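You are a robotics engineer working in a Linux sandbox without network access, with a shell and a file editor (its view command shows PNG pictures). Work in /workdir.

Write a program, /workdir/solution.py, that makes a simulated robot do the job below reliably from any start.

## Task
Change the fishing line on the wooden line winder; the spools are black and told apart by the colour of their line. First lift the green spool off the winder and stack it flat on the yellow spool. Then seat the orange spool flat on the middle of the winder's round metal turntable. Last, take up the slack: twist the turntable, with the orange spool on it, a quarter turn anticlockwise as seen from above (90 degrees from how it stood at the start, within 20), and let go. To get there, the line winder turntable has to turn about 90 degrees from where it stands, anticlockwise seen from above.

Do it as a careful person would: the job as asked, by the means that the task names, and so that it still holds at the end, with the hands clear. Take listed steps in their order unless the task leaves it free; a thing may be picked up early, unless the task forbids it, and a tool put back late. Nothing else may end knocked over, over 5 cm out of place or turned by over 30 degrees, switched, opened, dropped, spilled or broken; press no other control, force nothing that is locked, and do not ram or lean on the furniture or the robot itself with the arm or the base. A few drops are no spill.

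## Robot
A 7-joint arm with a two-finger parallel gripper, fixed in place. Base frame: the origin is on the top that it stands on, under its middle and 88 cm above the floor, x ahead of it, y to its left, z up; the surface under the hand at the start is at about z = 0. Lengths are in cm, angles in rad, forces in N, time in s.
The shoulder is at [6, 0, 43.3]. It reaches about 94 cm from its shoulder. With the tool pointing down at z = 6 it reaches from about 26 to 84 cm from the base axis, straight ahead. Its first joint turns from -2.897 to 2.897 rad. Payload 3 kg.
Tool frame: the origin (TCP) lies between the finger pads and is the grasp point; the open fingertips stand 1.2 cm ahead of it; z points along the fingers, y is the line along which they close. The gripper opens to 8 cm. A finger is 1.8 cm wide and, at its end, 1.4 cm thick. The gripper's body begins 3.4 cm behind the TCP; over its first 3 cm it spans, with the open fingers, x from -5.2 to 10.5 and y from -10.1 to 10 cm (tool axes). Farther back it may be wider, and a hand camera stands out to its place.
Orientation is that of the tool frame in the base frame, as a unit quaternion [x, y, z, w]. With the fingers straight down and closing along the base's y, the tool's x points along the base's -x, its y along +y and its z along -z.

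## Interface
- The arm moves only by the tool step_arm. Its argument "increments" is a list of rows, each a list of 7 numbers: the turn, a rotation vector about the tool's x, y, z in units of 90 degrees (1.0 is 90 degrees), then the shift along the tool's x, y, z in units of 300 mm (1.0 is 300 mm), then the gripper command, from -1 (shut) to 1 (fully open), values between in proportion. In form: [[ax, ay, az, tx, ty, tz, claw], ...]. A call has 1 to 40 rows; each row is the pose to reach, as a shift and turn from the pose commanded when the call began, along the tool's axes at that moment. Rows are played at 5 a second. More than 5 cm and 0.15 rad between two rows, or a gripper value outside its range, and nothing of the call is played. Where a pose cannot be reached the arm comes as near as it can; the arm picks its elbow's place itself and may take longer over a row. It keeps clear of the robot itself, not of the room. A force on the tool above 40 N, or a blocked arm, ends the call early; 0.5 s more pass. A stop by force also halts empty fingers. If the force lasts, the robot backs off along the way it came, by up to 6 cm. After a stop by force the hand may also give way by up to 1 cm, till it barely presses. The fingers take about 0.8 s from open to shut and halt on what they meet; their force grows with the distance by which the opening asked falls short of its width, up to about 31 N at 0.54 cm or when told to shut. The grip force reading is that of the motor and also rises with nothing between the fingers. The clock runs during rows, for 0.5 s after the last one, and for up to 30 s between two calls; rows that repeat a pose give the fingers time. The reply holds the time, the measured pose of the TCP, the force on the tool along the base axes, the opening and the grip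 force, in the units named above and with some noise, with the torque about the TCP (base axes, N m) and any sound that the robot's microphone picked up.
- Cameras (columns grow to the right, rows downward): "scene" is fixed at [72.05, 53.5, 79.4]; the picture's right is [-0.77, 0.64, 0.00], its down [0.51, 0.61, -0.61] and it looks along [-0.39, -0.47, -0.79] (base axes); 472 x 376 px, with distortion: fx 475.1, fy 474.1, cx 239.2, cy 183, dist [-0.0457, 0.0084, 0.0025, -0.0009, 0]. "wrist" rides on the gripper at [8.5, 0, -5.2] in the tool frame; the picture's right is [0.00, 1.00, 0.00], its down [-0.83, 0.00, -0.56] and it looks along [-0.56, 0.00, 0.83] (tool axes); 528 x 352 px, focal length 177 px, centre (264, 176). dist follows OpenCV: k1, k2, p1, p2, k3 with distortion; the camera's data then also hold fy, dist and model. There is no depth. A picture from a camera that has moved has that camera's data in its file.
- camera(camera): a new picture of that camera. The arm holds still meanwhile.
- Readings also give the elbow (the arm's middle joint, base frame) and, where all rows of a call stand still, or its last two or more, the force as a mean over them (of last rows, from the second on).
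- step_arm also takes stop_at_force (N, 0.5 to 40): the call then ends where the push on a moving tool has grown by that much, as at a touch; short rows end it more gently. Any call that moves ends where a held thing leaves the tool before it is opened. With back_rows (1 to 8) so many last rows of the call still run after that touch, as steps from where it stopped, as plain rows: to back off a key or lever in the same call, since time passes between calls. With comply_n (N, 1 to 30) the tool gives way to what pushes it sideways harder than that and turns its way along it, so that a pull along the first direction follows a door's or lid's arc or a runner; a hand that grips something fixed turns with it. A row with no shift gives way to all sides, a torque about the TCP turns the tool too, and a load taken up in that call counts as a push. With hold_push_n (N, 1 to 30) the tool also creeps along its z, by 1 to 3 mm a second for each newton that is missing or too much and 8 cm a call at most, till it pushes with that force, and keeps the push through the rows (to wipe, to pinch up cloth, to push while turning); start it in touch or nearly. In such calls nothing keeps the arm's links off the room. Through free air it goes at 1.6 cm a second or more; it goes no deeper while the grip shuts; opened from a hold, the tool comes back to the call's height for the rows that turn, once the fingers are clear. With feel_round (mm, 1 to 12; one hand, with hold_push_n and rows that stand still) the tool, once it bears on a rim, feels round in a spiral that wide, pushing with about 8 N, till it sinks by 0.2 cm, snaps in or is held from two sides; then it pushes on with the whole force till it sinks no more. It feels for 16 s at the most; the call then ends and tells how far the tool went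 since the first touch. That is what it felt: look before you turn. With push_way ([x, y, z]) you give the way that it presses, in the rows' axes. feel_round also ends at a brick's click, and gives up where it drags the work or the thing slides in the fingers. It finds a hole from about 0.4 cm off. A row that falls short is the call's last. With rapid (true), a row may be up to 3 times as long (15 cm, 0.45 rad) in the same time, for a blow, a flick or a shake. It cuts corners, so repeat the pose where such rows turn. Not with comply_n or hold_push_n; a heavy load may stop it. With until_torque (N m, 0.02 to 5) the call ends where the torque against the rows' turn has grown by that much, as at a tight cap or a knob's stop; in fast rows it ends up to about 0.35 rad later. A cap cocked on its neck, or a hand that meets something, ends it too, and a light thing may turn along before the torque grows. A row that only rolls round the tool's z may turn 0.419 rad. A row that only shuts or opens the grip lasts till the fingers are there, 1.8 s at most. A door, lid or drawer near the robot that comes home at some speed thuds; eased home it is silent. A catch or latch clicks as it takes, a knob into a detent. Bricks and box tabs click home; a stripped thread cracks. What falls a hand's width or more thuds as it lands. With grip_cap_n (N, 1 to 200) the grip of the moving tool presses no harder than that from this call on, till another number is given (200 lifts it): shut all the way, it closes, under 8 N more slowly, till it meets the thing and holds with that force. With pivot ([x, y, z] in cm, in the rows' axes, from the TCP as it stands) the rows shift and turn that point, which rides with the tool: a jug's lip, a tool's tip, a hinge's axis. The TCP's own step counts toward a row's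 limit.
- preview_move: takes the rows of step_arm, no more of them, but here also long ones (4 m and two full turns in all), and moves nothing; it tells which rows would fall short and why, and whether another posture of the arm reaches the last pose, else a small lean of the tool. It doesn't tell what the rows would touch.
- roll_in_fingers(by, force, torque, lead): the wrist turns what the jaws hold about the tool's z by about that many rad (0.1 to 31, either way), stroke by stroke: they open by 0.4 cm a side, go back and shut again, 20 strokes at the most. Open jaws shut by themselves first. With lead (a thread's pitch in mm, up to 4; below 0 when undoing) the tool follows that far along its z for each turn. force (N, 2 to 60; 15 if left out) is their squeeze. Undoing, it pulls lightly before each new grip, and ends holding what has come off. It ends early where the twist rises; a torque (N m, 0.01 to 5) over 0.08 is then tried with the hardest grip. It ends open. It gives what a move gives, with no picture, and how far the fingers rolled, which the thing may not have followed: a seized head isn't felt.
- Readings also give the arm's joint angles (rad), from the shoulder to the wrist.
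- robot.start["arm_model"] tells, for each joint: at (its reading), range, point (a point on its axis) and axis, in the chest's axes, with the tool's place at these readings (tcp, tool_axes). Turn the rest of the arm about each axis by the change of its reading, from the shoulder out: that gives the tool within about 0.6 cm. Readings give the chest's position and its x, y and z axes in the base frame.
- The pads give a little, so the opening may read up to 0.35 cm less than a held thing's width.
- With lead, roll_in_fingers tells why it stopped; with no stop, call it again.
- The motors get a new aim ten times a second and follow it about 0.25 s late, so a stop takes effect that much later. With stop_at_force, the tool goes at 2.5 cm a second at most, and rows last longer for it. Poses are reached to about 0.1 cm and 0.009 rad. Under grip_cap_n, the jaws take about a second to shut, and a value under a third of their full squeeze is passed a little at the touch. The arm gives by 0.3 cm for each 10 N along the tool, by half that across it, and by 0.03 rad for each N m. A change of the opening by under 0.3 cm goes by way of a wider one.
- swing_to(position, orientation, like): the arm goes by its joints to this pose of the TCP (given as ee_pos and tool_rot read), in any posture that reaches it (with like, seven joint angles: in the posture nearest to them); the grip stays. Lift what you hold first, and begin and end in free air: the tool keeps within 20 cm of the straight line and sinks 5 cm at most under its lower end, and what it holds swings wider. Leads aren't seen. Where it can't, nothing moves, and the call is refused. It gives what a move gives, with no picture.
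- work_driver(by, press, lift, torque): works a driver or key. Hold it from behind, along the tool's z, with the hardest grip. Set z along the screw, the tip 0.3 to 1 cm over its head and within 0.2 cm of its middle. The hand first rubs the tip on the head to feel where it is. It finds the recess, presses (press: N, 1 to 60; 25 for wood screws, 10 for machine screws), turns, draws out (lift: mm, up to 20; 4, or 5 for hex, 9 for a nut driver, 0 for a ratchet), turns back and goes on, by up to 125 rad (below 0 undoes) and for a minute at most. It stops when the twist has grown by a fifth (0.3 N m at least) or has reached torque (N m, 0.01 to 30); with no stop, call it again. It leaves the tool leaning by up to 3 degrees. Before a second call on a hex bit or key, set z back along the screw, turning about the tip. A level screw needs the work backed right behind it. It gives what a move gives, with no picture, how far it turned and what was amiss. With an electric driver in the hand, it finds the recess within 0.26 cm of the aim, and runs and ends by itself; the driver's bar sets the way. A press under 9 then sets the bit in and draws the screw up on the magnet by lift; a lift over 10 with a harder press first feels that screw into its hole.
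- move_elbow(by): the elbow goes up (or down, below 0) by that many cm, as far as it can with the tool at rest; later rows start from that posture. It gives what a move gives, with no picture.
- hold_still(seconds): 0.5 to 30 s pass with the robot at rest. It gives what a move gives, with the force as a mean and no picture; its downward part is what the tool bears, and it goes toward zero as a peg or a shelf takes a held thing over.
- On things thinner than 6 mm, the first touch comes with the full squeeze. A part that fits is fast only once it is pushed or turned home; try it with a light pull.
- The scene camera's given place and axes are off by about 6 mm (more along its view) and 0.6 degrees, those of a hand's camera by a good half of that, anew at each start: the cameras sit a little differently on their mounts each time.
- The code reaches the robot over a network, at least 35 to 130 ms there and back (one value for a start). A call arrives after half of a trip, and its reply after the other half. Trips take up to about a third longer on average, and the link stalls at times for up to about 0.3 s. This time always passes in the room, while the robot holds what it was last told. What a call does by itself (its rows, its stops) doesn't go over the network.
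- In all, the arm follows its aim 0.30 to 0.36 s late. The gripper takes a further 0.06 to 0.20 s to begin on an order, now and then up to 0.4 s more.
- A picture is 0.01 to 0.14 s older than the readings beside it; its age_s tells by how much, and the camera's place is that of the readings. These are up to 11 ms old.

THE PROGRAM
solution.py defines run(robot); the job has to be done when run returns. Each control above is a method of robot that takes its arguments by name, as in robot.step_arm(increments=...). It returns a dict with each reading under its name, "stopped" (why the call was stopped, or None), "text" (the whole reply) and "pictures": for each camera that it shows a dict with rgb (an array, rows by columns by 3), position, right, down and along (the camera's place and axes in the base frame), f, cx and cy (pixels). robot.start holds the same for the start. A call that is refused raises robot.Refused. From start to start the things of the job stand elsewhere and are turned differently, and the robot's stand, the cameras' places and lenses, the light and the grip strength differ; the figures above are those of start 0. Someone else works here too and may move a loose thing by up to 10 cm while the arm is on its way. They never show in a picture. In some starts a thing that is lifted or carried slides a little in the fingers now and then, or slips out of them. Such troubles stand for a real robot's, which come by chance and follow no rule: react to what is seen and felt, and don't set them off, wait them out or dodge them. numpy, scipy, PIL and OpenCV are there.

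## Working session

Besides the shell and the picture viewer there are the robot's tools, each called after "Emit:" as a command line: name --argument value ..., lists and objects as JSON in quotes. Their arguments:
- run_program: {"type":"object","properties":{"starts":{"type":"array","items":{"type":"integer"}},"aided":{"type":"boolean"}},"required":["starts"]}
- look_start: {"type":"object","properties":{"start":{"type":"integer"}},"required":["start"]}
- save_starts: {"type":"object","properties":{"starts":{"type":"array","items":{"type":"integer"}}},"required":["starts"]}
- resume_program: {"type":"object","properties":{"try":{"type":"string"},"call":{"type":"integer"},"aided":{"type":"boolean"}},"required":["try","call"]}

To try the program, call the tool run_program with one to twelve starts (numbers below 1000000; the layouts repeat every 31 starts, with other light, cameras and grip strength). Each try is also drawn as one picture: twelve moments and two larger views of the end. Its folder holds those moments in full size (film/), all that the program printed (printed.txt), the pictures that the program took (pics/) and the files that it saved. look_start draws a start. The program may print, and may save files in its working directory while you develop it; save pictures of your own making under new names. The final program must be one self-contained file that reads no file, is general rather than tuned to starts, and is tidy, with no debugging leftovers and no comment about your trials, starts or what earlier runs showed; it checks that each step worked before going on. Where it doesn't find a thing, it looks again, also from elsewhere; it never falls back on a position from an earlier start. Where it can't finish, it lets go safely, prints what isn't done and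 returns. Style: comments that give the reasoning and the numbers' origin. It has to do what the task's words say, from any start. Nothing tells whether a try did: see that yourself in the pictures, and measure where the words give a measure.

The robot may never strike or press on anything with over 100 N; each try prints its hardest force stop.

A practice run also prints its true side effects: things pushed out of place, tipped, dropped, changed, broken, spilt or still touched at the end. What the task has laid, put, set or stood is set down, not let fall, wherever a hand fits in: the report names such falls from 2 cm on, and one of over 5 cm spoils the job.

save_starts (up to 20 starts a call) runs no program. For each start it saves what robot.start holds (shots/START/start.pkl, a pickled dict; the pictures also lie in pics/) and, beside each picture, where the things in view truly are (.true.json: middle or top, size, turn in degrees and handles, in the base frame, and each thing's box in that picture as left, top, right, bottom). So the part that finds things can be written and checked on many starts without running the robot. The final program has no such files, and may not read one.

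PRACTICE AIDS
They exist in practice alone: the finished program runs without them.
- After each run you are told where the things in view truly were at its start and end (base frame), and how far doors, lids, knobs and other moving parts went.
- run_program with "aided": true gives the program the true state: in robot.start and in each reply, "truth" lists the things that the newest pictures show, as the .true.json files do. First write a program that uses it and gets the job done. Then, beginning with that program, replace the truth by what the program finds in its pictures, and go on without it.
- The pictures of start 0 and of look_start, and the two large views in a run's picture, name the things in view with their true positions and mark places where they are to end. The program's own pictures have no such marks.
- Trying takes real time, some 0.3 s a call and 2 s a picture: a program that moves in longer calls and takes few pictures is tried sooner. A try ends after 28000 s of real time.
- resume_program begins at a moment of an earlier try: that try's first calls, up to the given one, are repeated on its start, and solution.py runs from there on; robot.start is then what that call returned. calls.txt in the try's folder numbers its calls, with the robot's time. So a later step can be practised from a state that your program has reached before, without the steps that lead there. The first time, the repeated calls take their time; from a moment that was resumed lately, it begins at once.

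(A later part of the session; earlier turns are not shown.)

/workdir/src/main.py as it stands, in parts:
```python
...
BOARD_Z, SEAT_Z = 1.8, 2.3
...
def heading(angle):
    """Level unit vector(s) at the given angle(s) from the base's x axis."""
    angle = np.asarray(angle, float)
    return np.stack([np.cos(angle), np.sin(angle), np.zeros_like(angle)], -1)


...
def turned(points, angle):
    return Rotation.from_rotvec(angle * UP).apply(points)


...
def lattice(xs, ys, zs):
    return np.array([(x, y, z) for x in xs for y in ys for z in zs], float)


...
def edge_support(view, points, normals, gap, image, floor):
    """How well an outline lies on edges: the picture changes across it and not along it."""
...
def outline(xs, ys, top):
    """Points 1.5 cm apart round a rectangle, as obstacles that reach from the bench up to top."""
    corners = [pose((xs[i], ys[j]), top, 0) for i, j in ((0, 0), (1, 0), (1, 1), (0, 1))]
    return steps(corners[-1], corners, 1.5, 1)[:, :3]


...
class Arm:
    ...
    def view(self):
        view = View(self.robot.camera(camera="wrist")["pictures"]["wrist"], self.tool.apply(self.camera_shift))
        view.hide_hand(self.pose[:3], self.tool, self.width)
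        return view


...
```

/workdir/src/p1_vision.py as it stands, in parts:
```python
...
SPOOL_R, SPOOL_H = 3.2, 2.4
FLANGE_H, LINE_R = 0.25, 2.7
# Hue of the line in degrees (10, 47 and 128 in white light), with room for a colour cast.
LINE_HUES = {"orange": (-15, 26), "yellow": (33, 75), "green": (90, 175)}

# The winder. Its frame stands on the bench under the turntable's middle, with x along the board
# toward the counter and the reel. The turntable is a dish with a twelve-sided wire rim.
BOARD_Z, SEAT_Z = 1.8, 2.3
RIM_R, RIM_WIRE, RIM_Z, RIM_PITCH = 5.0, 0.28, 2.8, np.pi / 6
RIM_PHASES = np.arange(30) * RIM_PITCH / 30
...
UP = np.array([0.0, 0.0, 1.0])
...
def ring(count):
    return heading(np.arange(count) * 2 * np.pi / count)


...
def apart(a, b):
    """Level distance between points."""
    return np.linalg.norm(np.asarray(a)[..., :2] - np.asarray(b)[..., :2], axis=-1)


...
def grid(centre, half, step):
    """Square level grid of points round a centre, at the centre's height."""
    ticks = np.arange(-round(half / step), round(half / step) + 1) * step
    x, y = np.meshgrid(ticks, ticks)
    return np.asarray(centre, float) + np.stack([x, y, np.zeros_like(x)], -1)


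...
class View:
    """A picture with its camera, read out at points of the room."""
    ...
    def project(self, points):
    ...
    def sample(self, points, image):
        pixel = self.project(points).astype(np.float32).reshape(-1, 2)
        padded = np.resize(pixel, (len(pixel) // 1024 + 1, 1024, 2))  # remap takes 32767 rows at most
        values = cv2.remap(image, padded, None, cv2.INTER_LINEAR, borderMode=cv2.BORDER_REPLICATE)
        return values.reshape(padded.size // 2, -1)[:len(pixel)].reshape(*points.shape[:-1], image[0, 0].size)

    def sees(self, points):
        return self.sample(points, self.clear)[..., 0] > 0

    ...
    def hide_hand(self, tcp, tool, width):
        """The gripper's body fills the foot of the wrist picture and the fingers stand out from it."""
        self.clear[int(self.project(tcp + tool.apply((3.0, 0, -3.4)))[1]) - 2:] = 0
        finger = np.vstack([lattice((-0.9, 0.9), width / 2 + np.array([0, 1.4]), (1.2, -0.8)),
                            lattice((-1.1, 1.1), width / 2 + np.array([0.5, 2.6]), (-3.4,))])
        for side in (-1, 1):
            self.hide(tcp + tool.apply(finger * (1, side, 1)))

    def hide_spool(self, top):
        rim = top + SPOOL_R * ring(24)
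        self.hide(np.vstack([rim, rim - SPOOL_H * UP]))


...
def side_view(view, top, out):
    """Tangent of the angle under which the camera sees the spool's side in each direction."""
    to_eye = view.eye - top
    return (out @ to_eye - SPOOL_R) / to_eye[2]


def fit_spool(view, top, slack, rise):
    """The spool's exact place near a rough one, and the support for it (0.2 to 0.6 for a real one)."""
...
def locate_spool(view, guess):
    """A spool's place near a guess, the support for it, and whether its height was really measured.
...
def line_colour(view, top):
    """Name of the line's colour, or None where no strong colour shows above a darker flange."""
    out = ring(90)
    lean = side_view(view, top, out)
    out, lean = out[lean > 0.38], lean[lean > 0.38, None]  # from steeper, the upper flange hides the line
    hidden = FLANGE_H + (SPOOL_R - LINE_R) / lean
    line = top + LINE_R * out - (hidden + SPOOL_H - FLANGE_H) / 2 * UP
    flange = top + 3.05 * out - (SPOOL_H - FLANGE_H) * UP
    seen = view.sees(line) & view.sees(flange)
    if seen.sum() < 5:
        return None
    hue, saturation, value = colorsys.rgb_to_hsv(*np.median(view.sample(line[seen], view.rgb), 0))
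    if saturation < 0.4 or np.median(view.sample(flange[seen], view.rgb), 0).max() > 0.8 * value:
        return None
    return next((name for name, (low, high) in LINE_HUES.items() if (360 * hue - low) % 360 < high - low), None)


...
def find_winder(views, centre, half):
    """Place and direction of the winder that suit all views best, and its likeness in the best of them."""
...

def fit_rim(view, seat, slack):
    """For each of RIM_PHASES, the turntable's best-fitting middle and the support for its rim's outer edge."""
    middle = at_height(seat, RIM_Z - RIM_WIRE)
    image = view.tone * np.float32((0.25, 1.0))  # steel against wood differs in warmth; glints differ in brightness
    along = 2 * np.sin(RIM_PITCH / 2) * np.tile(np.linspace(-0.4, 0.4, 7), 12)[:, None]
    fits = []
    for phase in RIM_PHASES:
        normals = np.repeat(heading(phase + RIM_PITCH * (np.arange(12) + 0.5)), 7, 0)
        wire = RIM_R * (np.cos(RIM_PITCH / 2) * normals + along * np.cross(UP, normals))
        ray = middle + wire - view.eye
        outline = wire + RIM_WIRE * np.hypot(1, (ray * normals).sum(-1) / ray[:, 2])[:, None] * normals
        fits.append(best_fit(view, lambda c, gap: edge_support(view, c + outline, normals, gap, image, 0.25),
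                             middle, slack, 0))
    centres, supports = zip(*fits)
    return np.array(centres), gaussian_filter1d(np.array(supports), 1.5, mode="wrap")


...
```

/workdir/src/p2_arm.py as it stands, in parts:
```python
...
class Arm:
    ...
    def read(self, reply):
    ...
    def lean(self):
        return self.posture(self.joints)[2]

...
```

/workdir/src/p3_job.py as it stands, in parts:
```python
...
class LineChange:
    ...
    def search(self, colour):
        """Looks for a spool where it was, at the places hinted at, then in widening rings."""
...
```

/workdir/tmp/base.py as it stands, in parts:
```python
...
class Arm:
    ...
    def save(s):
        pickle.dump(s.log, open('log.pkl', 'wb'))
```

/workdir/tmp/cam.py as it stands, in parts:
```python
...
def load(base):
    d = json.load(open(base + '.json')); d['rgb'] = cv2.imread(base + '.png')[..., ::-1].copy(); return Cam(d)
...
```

```bash
cd /workdir && cat > tmp/L.py <<'E'
import pickle,sys,numpy as np,glob,os
sys.path.insert(0,'/workdir/src')
import importlib.util
src=open('/workdir/src/p1_vision.py').read()+open('/workdir/src/p2_arm.py').read()+open('/workdir/src/p3_job.py').read()
exec(src)
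from PIL import Image,ImageDraw
_C={}
def log(run):
    if run not in _C: _C[run]=pickle.load(open(f'/workdir/runs/{run}/log.pkl','rb'))['log']
    return _C[run]
def rec(run,n): return [r for r in log(run) if r['n']==n][0]
def mkview(r):
    tool=Rotation.from_quat(r['q']); v=View(r['pic'],tool.apply(r['shift'])); v.hide_hand(r['p'],tool,r['w']); return v
def tops(r): return [np.array(t['centre'])+(0,0,1.2) for t in (r['truth'] or []) if t['name']=='line spool']
def sheet(ims,cols,out='/workdir/tmp/m.png'):
    w,h=ims[0].size; S=Image.new('RGB',(w*cols,h*((len(ims)+cols-1)//cols)))
    for i,m in enumerate(ims): S.paste(m,(i%cols*w,i//cols*h))
    S.save(out)
E
python - <<'E'
exec(open('/workdir/tmp/L.py').read())
ims=[]
for run,n in (('020_start22',56),('020_start22',60),('020_start35',94),('012_start14',62),('020_start2',145),('020_start5',132)):
    r=rec(run,n); v=mkview(r)
    held=None
    if r['held']:
        top,s=fit_spool(v,r['p']+(0,0,.05),1.2,.9); v.hide_spool(top)
    else:
        g=[t for t in tops(r) if t[2]>4 and apart(t,r['p'])<5][0]; v.hide_spool(g)
    y=[t for t in tops(r) if t[2]<3 and apart(t,r['p'])<5]
    y=y[0] if y else r['spools']['yellow']
    top,sup,meas=locate_spool(v,y)
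    out=ring(90); lean=side_view(v,top,out); out,lean=out[lean>.38],lean[lean>.38,None]
    line=top+LINE_R*out-(FLANGE_H+(SPOOL_R-LINE_R)/lean+SPOOL_H-FLANGE_H)/2*UP; fl=top+3.05*out-(SPOOL_H-FLANGE_H)*UP
    seen=v.sees(line)&v.sees(fl); c=np.median(v.sample(line[seen],v.rgb),0); f=np.median(v.sample(fl[seen],v.rgb),0)
    print(run,n,np.round(top-y,2),round(sup,2),meas,line_colour(v,top),seen.sum(),c.round(),f.round(),np.round(colorsys.rgb_to_hsv(*c),2)*(360,1,1))
    im=Image.fromarray(r['pic']['rgb']).crop((134,60,394,330)).resize((416,432),Image.LANCZOS); d=ImageDraw.Draw(im)
    for p in v.project(line[seen])[::2]: x,yy=(p-(134,60)+.5)*1.6; d.point((x,yy),fill=(0,255,255))
    d.text((4,4),f'{run} {n}',fill='red'); ims.append(im)
sheet(ims,3)
E
```

```text
020_start22 56 [0.07 0.09 0.  ] 0.58 False yellow 12 [42. 32.  7.] [2. 2. 2.] [43.19999903  0.82999998 42.25      ]
020_start22 60 [0.04 0.07 0.  ] 0.35 False None 16 [10.  5.  1.] [2. 2. 1.] [25.20000011  0.86000001  9.75      ]
020_start35 94 [ 0.02 -0.07  0.  ] 0.36 False None 15 [16.  9.  3.] [1. 1. 1.] [28.79999936  0.83999997 15.57999992]
012_start14 62 [-0.02  0.    0.  ] 0.42 False yellow 19 [59. 53.  8.] [15. 16. 14.] [54.00000215  0.87       58.61999893]
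020_start2 145 [-0.04  0.02  0.  ] 0.5 False None 23 [11.  6.  2.] [2. 1. 1.] [25.20000011  0.85000002 11.06000042]
020_start5 132 [ 0.13 -0.02  0.  ] 0.45 False orange 16 [4. 2. 1.] [1. 1. 1.] [25.20000011  0.75999999  3.70000005]
```

View /workdir/tmp/m.png

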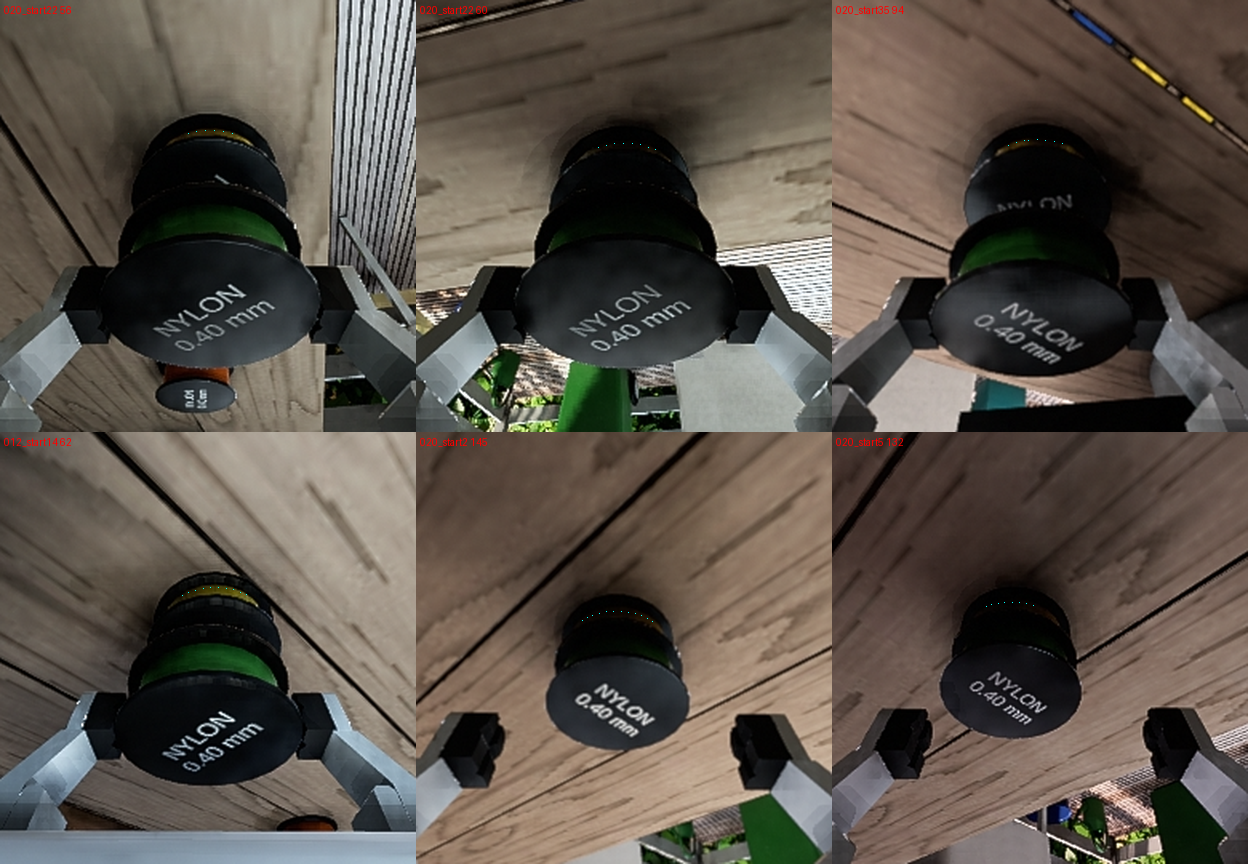

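```bash
cd /workdir && cat > tmp/hues.py <<'E'
exec(open('/workdir/tmp/L.py').read())
import json,re
from multiprocessing import Pool
def job(run):
    s=int(re.search(r'start(\d+)',run).group(1))%31
    d=json.load(open(glob.glob(f'/workdir/shots/{s}/pics/*scene*.true.json')[0])); d=d if isinstance(d,list) else d['things']
    sp=[np.array(t['centre'])+(0,0,1.2) for t in d if t['name']=='line spool']
    if len(sp)<3: return []
    G,Y,O=sp; res=[]; stage=0
    for r in log(run)[:60]:
        if r['cam']!='wrist': continue
        if r['held']=='green': stage=max(stage,1)
        if r['held']=='orange': stage=2
        T=tops(r)
        for t in T:
            if r['held'] and apart(t,r['p'])<1 and t[2]>5.2: continue
            if t[2]<3: name='yellow' if apart(t,Y)<.7 else 'orange' if apart(t,O)<.7 else None
            elif apart(t,Y)<1.5: name='green'
            elif apart(t,G)<2: name=('green',None,'orange')[stage]
            else: name=None
            if name is None or apart(t,r['p'])>35: continue
            v=mkview(r)
            for o in T:
                if o[2]>t[2]+1 and (apart(o,t)<2 or o[2]>5.2): v.hide_spool(o)
            top,sup=fit_spool(v,t,1.4,0)
            if sup<.15: continue
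            out=ring(90); lean=side_view(v,top,out); out,lean=out[lean>.38],lean[lean>.38,None]
            line=top+LINE_R*out-(FLANGE_H+(SPOOL_R-LINE_R)/lean+SPOOL_H-FLANGE_H)/2*UP; fl=top+3.05*out-(SPOOL_H-FLANGE_H)*UP
            seen=v.sees(line)&v.sees(fl)
            if seen.sum()<5: continue
            res.append(dict(run=run,n=r['n'],name=name,sup=sup,line=v.sample(line[seen],v.rgb),fl=v.sample(fl[seen],v.rgb),dist=np.linalg.norm(v.eye-t)))
    return res
runs=[os.path.basename(p) for p in sorted(glob.glob('/workdir/runs/0[012]*')) if os.path.exists(p+'/log.pkl') and os.path.basename(p)[:3] in('009','010','012','020')]
with Pool(os.cpu_count()) as P: R=sum(P.map(job,runs),[])
pickle.dump(R,open('/workdir/tmp/hues.pkl','wb')); print(len(R))
E
nproc; time python tmp/hues.py && python - <<'E'
import pickle,numpy as np,colorsys
from PIL import Image,ImageDraw
R=pickle.load(open('/workdir/tmp/hues.pkl','rb'))
im=Image.new('RGB',(1300,560),'white'); d=ImageDraw.Draw(im)
for k in (0,1):
    for h in range(-20,160,10): d.line((k*650+(h+20)*3.5,0,k*650+(h+20)*3.5,560),fill=(225,225,225)); d.text((k*650+(h+20)*3.5,548),str(h),fill='black')
    for v in (2,5,10,20,40,80,160): y=540-np.log2(v)*66; d.line((k*650,y,k*650+640,y),fill=(225,225,225)); d.text((k*650,y),str(v),fill='black')
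    for r in R:
        L=r['line']
        if k: L=L[L.max(1)>=np.percentile(L.max(1),60)]
        c=np.median(L,0); h,s,v=colorsys.rgb_to_hsv(*c); h=(h*360+20)%360
        if s<.4 or np.median(r['fl'],0).max()>.8*v: continue
        x,y=k*650+h*3.5,540-np.log2(max(v,1))*66
        col={'green':'green','yellow':(0,0,255),'orange':(255,80,0)}[r['name']]
        d.ellipse((x-2,y-2,x+2,y+2),fill=col if r['dist']<20 else None,outline=col)
im.save('/workdir/tmp/m.png')
E
```

```text
2
1343
real	0m23.058s
user	0m36.611s
sys	0m1.719s
```

View /workdir/tmp/m.png

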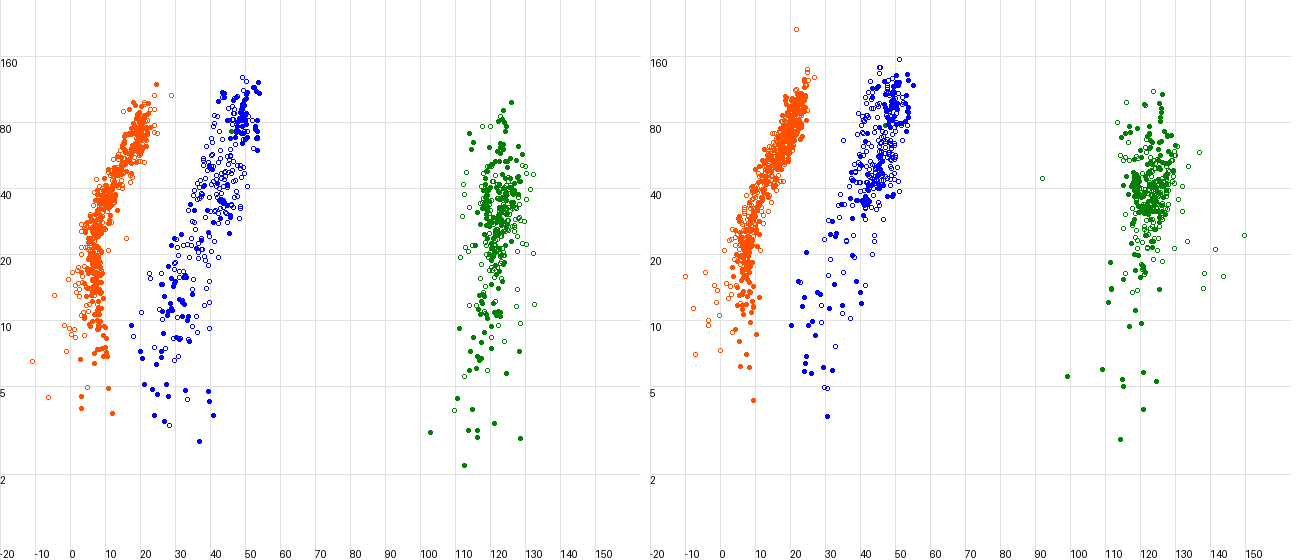

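```bash
cd /workdir && python - <<'E'
exec(open('/workdir/tmp/L.py').read())
last=None
for r in log('020_start35'):
    for t in r['truth'] or []:
        if 'turntable' in t['name'] and t['now']!=last: last=t['now']; print('#%d %s %s'%(r['n'],t['now'],r['tag']),end='; ')
print()
ims=[]
def draw(run,n,T,u,crop,scale):
    r=rec(run,n); v=mkview(r); im=Image.fromarray(r['pic']['rgb']).crop(crop); im=im.resize((int(im.width*scale),int(im.height*scale)),Image.LANCZOS); d=ImageDraw.Draw(im)
    def pl(P,col):
        for p in v.project(np.array([*T,0])+turned(P,u)): x,y=(p-crop[:2]+.5)*scale; d.ellipse((x-1,y-1,x+1,y+1),fill=col)
    a=np.arange(40)*np.pi/20
    for y,col in ((-2.5,'cyan'),(2.5,'red')): pl(np.c_[19+6*np.cos(a),0*a+y,13+6*np.sin(a)],col)
    pl(outline((-6.3,31),(-5.5,5.5),BOARD_Z),'lime'); pl(outline((7.3,13.5),(-3.3,1.4),5.5),'magenta')
    return im
for r in log('020_start35')[:12]:
    v=mkview(r); print(r['n'],v.project(np.array([40.3,-3.5,13.])).round(),end=' ')
ims=[draw('020_start35',n,(53.7,9.9),np.radians(225),(0,0,528,352),1.25) for n in (4,10,22)]
r=[r for r in log('020_start35') if r['held']=='green'][2]; ims.append(draw('020_start35',r['n'],(53.7,9.9),np.radians(225),(0,0,528,352),1.25))
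sheet(ims,2)
E
```

```text
#4 -0.0 stereo_views/g; #94 -9.2 look/put_on; #158 -9.6 look/approach; #169 -9.3 rim/g; #171 2.7 rim/g; #173 15.8 rim/g; #175 30.0 rim/g; #177 44.0 rim/g; #179 59.3 rim/g; #181 73.9 rim/g; #185 73.1 rim/g; #202 87.6 rim/g; #206 87.7 rim/g; #225 87.8 look/approach; 
4 [515. 123.] 6 [544. 126.] 8 [506. 150.] 10 [ 412. -178.] 12 [ 514. -178.] 14 [ 421. -178.] 16 [-42. -14.] 18 [ 5. -9.] 20 [13. 38.] 22 [142. 242.] 24 [161. 242.] 26 [156. 253.] 
```

View /workdir/tmp/m.png

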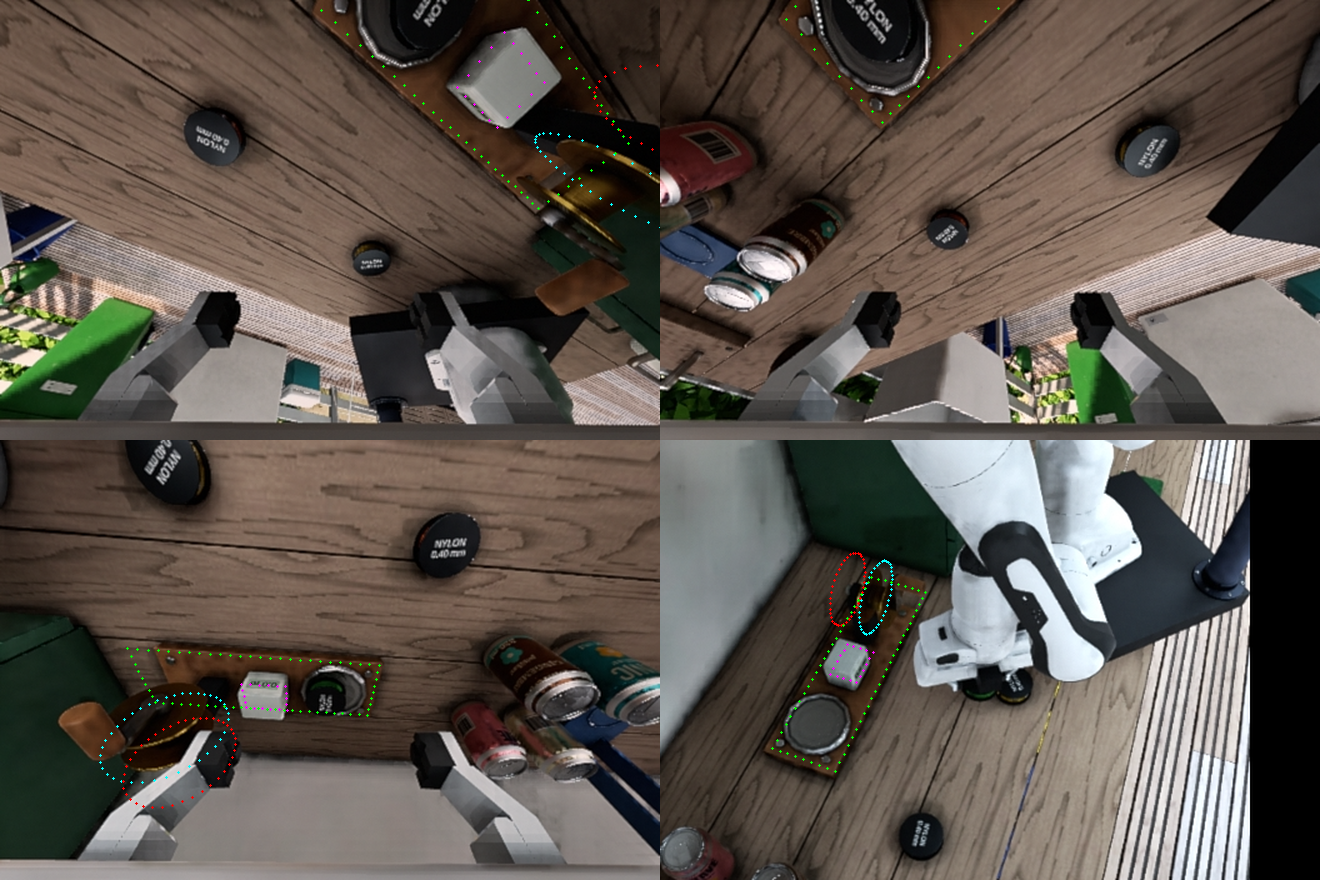

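```bash
cd /workdir && cat > tmp/board.py <<'E'
exec(open('/workdir/tmp/L.py').read())
import re,json
def truthT(run):
    for r in log(run):
        for t in r['truth'] or []:
            if 'seat' in t['name']: return np.array([*t['top'][:2],0]),np.radians(t['yaw'])
runs=[os.path.basename(p) for p in sorted(glob.glob('/workdir/runs/0[12]*')) if os.path.exists(p+'/log.pkl') and os.path.basename(p)[:3] in('012','020') and len(log(os.path.basename(p)))>12]
ys=np.arange(4.5,7.5,.1); xs=np.arange(-8.5,-5,.1); A=[];B=[];C=[]
for run in runs:
    T,u=truthT(run); sh=log(run)[-1]['shift']
    for r in log(run)[:12:3]:
        r=dict(r,shift=sh); v=mkview(r); img=v.tone*np.float32((.5,1))
        for out,sg in ((A,-1),(B,1)):
            out.append([edge_support(v,T+turned(lattice(np.arange(-5,26,1.),(sg*y,),(BOARD_Z,)),u),np.tile(heading(u+np.pi/2),(31,1)),.2,img,.15) for y in ys])
        C.append([edge_support(v,T+turned(lattice((x,),np.arange(-5,5.1,1.),(BOARD_Z,)),u),np.tile(heading(u),(11,1)),.2,img,.15) for x in xs])
for n,M,t in (('front',A,ys),('back',B,ys),('end',C,xs)): print(n,' '.join('%.1f:%.2f'%z for z in zip(t,np.mean(M,0))))
E
python tmp/board.py
```

```text
front 4.5:0.11 4.6:0.11 4.7:0.12 4.8:0.12 4.9:0.11 5.0:0.11 5.1:0.12 5.2:0.14 5.3:0.17 5.4:0.20 5.5:0.24 5.6:0.27 5.7:0.30 5.8:0.35 5.9:0.39 6.0:0.42 6.1:0.44 6.2:0.46 6.3:0.45 6.4:0.43 6.5:0.41 6.6:0.40 6.7:0.39 6.8:0.38 6.9:0.38 7.0:0.37 7.1:0.36 7.2:0.35 7.3:0.32 7.4:0.30
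back 4.5:0.01 4.6:0.01 4.7:0.01 4.8:0.01 4.9:0.01 5.0:0.02 5.1:0.02 5.2:0.02 5.3:0.03 5.4:0.03 5.5:0.04 5.6:0.06 5.7:0.07 5.8:0.09 5.9:0.12 6.0:0.14 6.1:0.16 6.2:0.17 6.3:0.17 6.4:0.17 6.5:0.16 6.6:0.17 6.7:0.16 6.8:0.16 6.9:0.16 7.0:0.17 7.1:0.16 7.2:0.17 7.3:0.16 7.4:0.17
end -8.5:-0.03 -8.4:-0.02 -8.3:-0.01 -8.2:-0.01 -8.1:0.00 -8.0:0.00 -7.9:0.01 -7.8:0.01 -7.7:0.03 -7.6:0.05 -7.5:0.08 -7.4:0.12 -7.3:0.16 -7.2:0.21 -7.1:0.25 -7.0:0.28 -6.9:0.31 -6.8:0.32 -6.7:0.29 -6.6:0.25 -6.5:0.20 -6.4:0.15 -6.3:0.12 -6.2:0.10 -6.1:0.11 -6.0:0.12 -5.9:0.14 -5.8:0.15 -5.7:0.15 -5.6:0.14 -5.5:0.13 -5.4:0.12 -5.3:0.09 -5.2:0.07 -5.1:0.06
```

```bash
cd /workdir && python - <<'E'
def sub(path, old, new):
    s=open(path).read()
    assert s.count(old)==1,(path,old[:50],s.count(old))
    open(path,'w').write(s.replace(old,new))
V='src/p1_vision.py'
sub(V,'''def fit_rim(view''','''def fit_board(views, place, angle):
    """The winder's place and direction, made more exact by the long edges and the near end of its board."""
    sides = lattice(np.arange(BOARD_XS[0] + 1, BOARD_XS[1]), BOARD_YS, (BOARD_Z,))
    end = lattice(BOARD_XS[:1], np.arange(BOARD_YS[0] + 0.5, BOARD_YS[1], 0.5), (BOARD_Z,))
    normals = heading(np.repeat((np.pi / 2, 0), (len(sides), len(end))))
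    places, angles = grid(place, 1.8, 0.3).reshape(-1, 1, 3), angle + np.radians(np.arange(-14, 15))
    images = [view.tone * np.float32((0.5, 1.0)) for view in views]
    scores = np.array([sum(edge_support(view, places + turned(np.vstack([sides, end]), a), turned(normals, a),
                                        0.3, image, 0.15) for view, image in zip(views, images)) for a in angles])
    best_angle, best_place = np.unravel_index(scores.argmax(), scores.shape)
    return places[best_place, 0], angles[best_angle]


def fit_rim(view''')
sub(V,"BOARD_Z, SEAT_Z = 1.8, 2.3\n","BOARD_XS, BOARD_YS, BOARD_Z, SEAT_Z = (-6.8, 27.0), (-6.0, 6.0), 1.8, 2.3\n")
sub(V,'''# Hue of the line in degrees (10, 47 and 128 in white light), with room for a colour cast.
LINE_HUES = {"orange": (-15, 26), "yellow": (33, 75), "green": (90, 175)}
''','''# Warm colours turn redder in shadow. At these brightnesses orange line has a hue of 7, 12 and
# 23 degrees and yellow line one of 27, 39 and 48; green line stays near 120.
BRIGHTNESSES, ORANGE_TO_YELLOW = (12, 40, 120), (16, 25, 35)
''')
sub(V,'''    hue, saturation, value = colorsys.rgb_to_hsv(*np.median(view.sample(line[seen], view.rgb), 0))
    if saturation < 0.4 or np.median(view.sample(flange[seen], view.rgb), 0).max() > 0.8 * value:
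        return None
    return next((name for name, (low, high) in LINE_HUES.items() if (360 * hue - low) % 360 < high - low), None)
''','''    colours = view.sample(line[seen], view.rgb)
    lit = colours.max(1) >= np.percentile(colours.max(1), 60)
    hue, saturation, value = colorsys.rgb_to_hsv(*np.median(colours[lit], 0))
    if saturation < 0.4 or value < 5 or np.median(view.sample(flange[seen], view.rgb), 0).max() > 0.7 * value:
        return None
    border = np.interp(value, BRIGHTNESSES, ORANGE_TO_YELLOW)
    hues = {"orange": (-15, border - 2), "yellow": (border + 2, 70), "green": (90, 170)}
    return next((name for name, (low, high) in hues.items() if (360 * hue - low) % 360 < high - low), None)
''')
E
cat > tmp/board2.py <<'E'
exec(open('/workdir/tmp/board.py').read().split('ys=np.arange')[0])
import time
for run in runs:
    T,u=truthT(run); vs=[mkview(r) for r in log(run)[:12:3]]
    p,a,l=find_winder(vs,log(run)[0]['p'],40); t=time.time(); p2,a2=fit_board(vs,p,a)
    f=lambda p,a:'%s %4.0f'%(np.round(turned(p-T,-u)[:2],1),(np.degrees(a-u)+180)%360-180)
    print(run,round(l,2),f(p,a),'->',f(p2,a2),'%.1fs'%(time.time()-t))
E
python tmp/board2.py
```

```text
012_start11 0.89 [0.2 1. ]   -3 -> [-0.4 -0.1]    0 0.3s
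012_start14 0.89 [0.  0.3]    0 -> [ 0.6 -0.6]    0 0.3s
012_start21 0.86 [-0.5  0.3]   -3 -> [ 0.1 -0.3]   -1 0.3s
012_start28 0.93 [-0.8 -0.2]   -1 -> [ 0.1 -0.6]    0 0.3s
012_start35 0.94 [-0.8 -0.6]    9 -> [-0.4 -0.1]    0 0.3s
020_start17 0.88 [-0.4 -0.2]    6 -> [ 0.2 -0.2]   -1 0.3s
020_start2 0.92 [-1.   0.1]    7 -> [-0.6  0.1]    0 0.3s
020_start22 0.82 [-0.5  0.4]   -1 -> [ 0.4 -0.1]   -1 0.3s
020_start24 0.8 [-0.7 -1.9]    9 -> [-0.2  0.2]    0 0.3s
020_start26 1.0 [-0.8 -0.6]    5 -> [-0.1 -0.8]    1 0.3s
020_start3 0.86 [-0.9 -1.3]    9 -> [ 0.4 -0.5]    0 0.3s
020_start35 0.87 [-0.7 -1.2]   11 -> [-0.2  0. ]    0 0.3s
020_start45 0.85 [-0.6 -0.8]    2 -> [ 0.  -0.2]    0 0.3s
020_start5 0.82 [-0.5  0.6]    3 -> [-0.3 -0. ]    0 0.3s
020_start67 0.92 [-0.9 -0.4]    9 -> [-0.  0.]    0 0.3s
020_start7 0.9 [-0.2 -0.7]    3 -> [0.2 0.2]    0 0.3s
020_start8 0.93 [-0.4  0.4]    7 -> [-0.2 -0.3]   -2 0.3s
```

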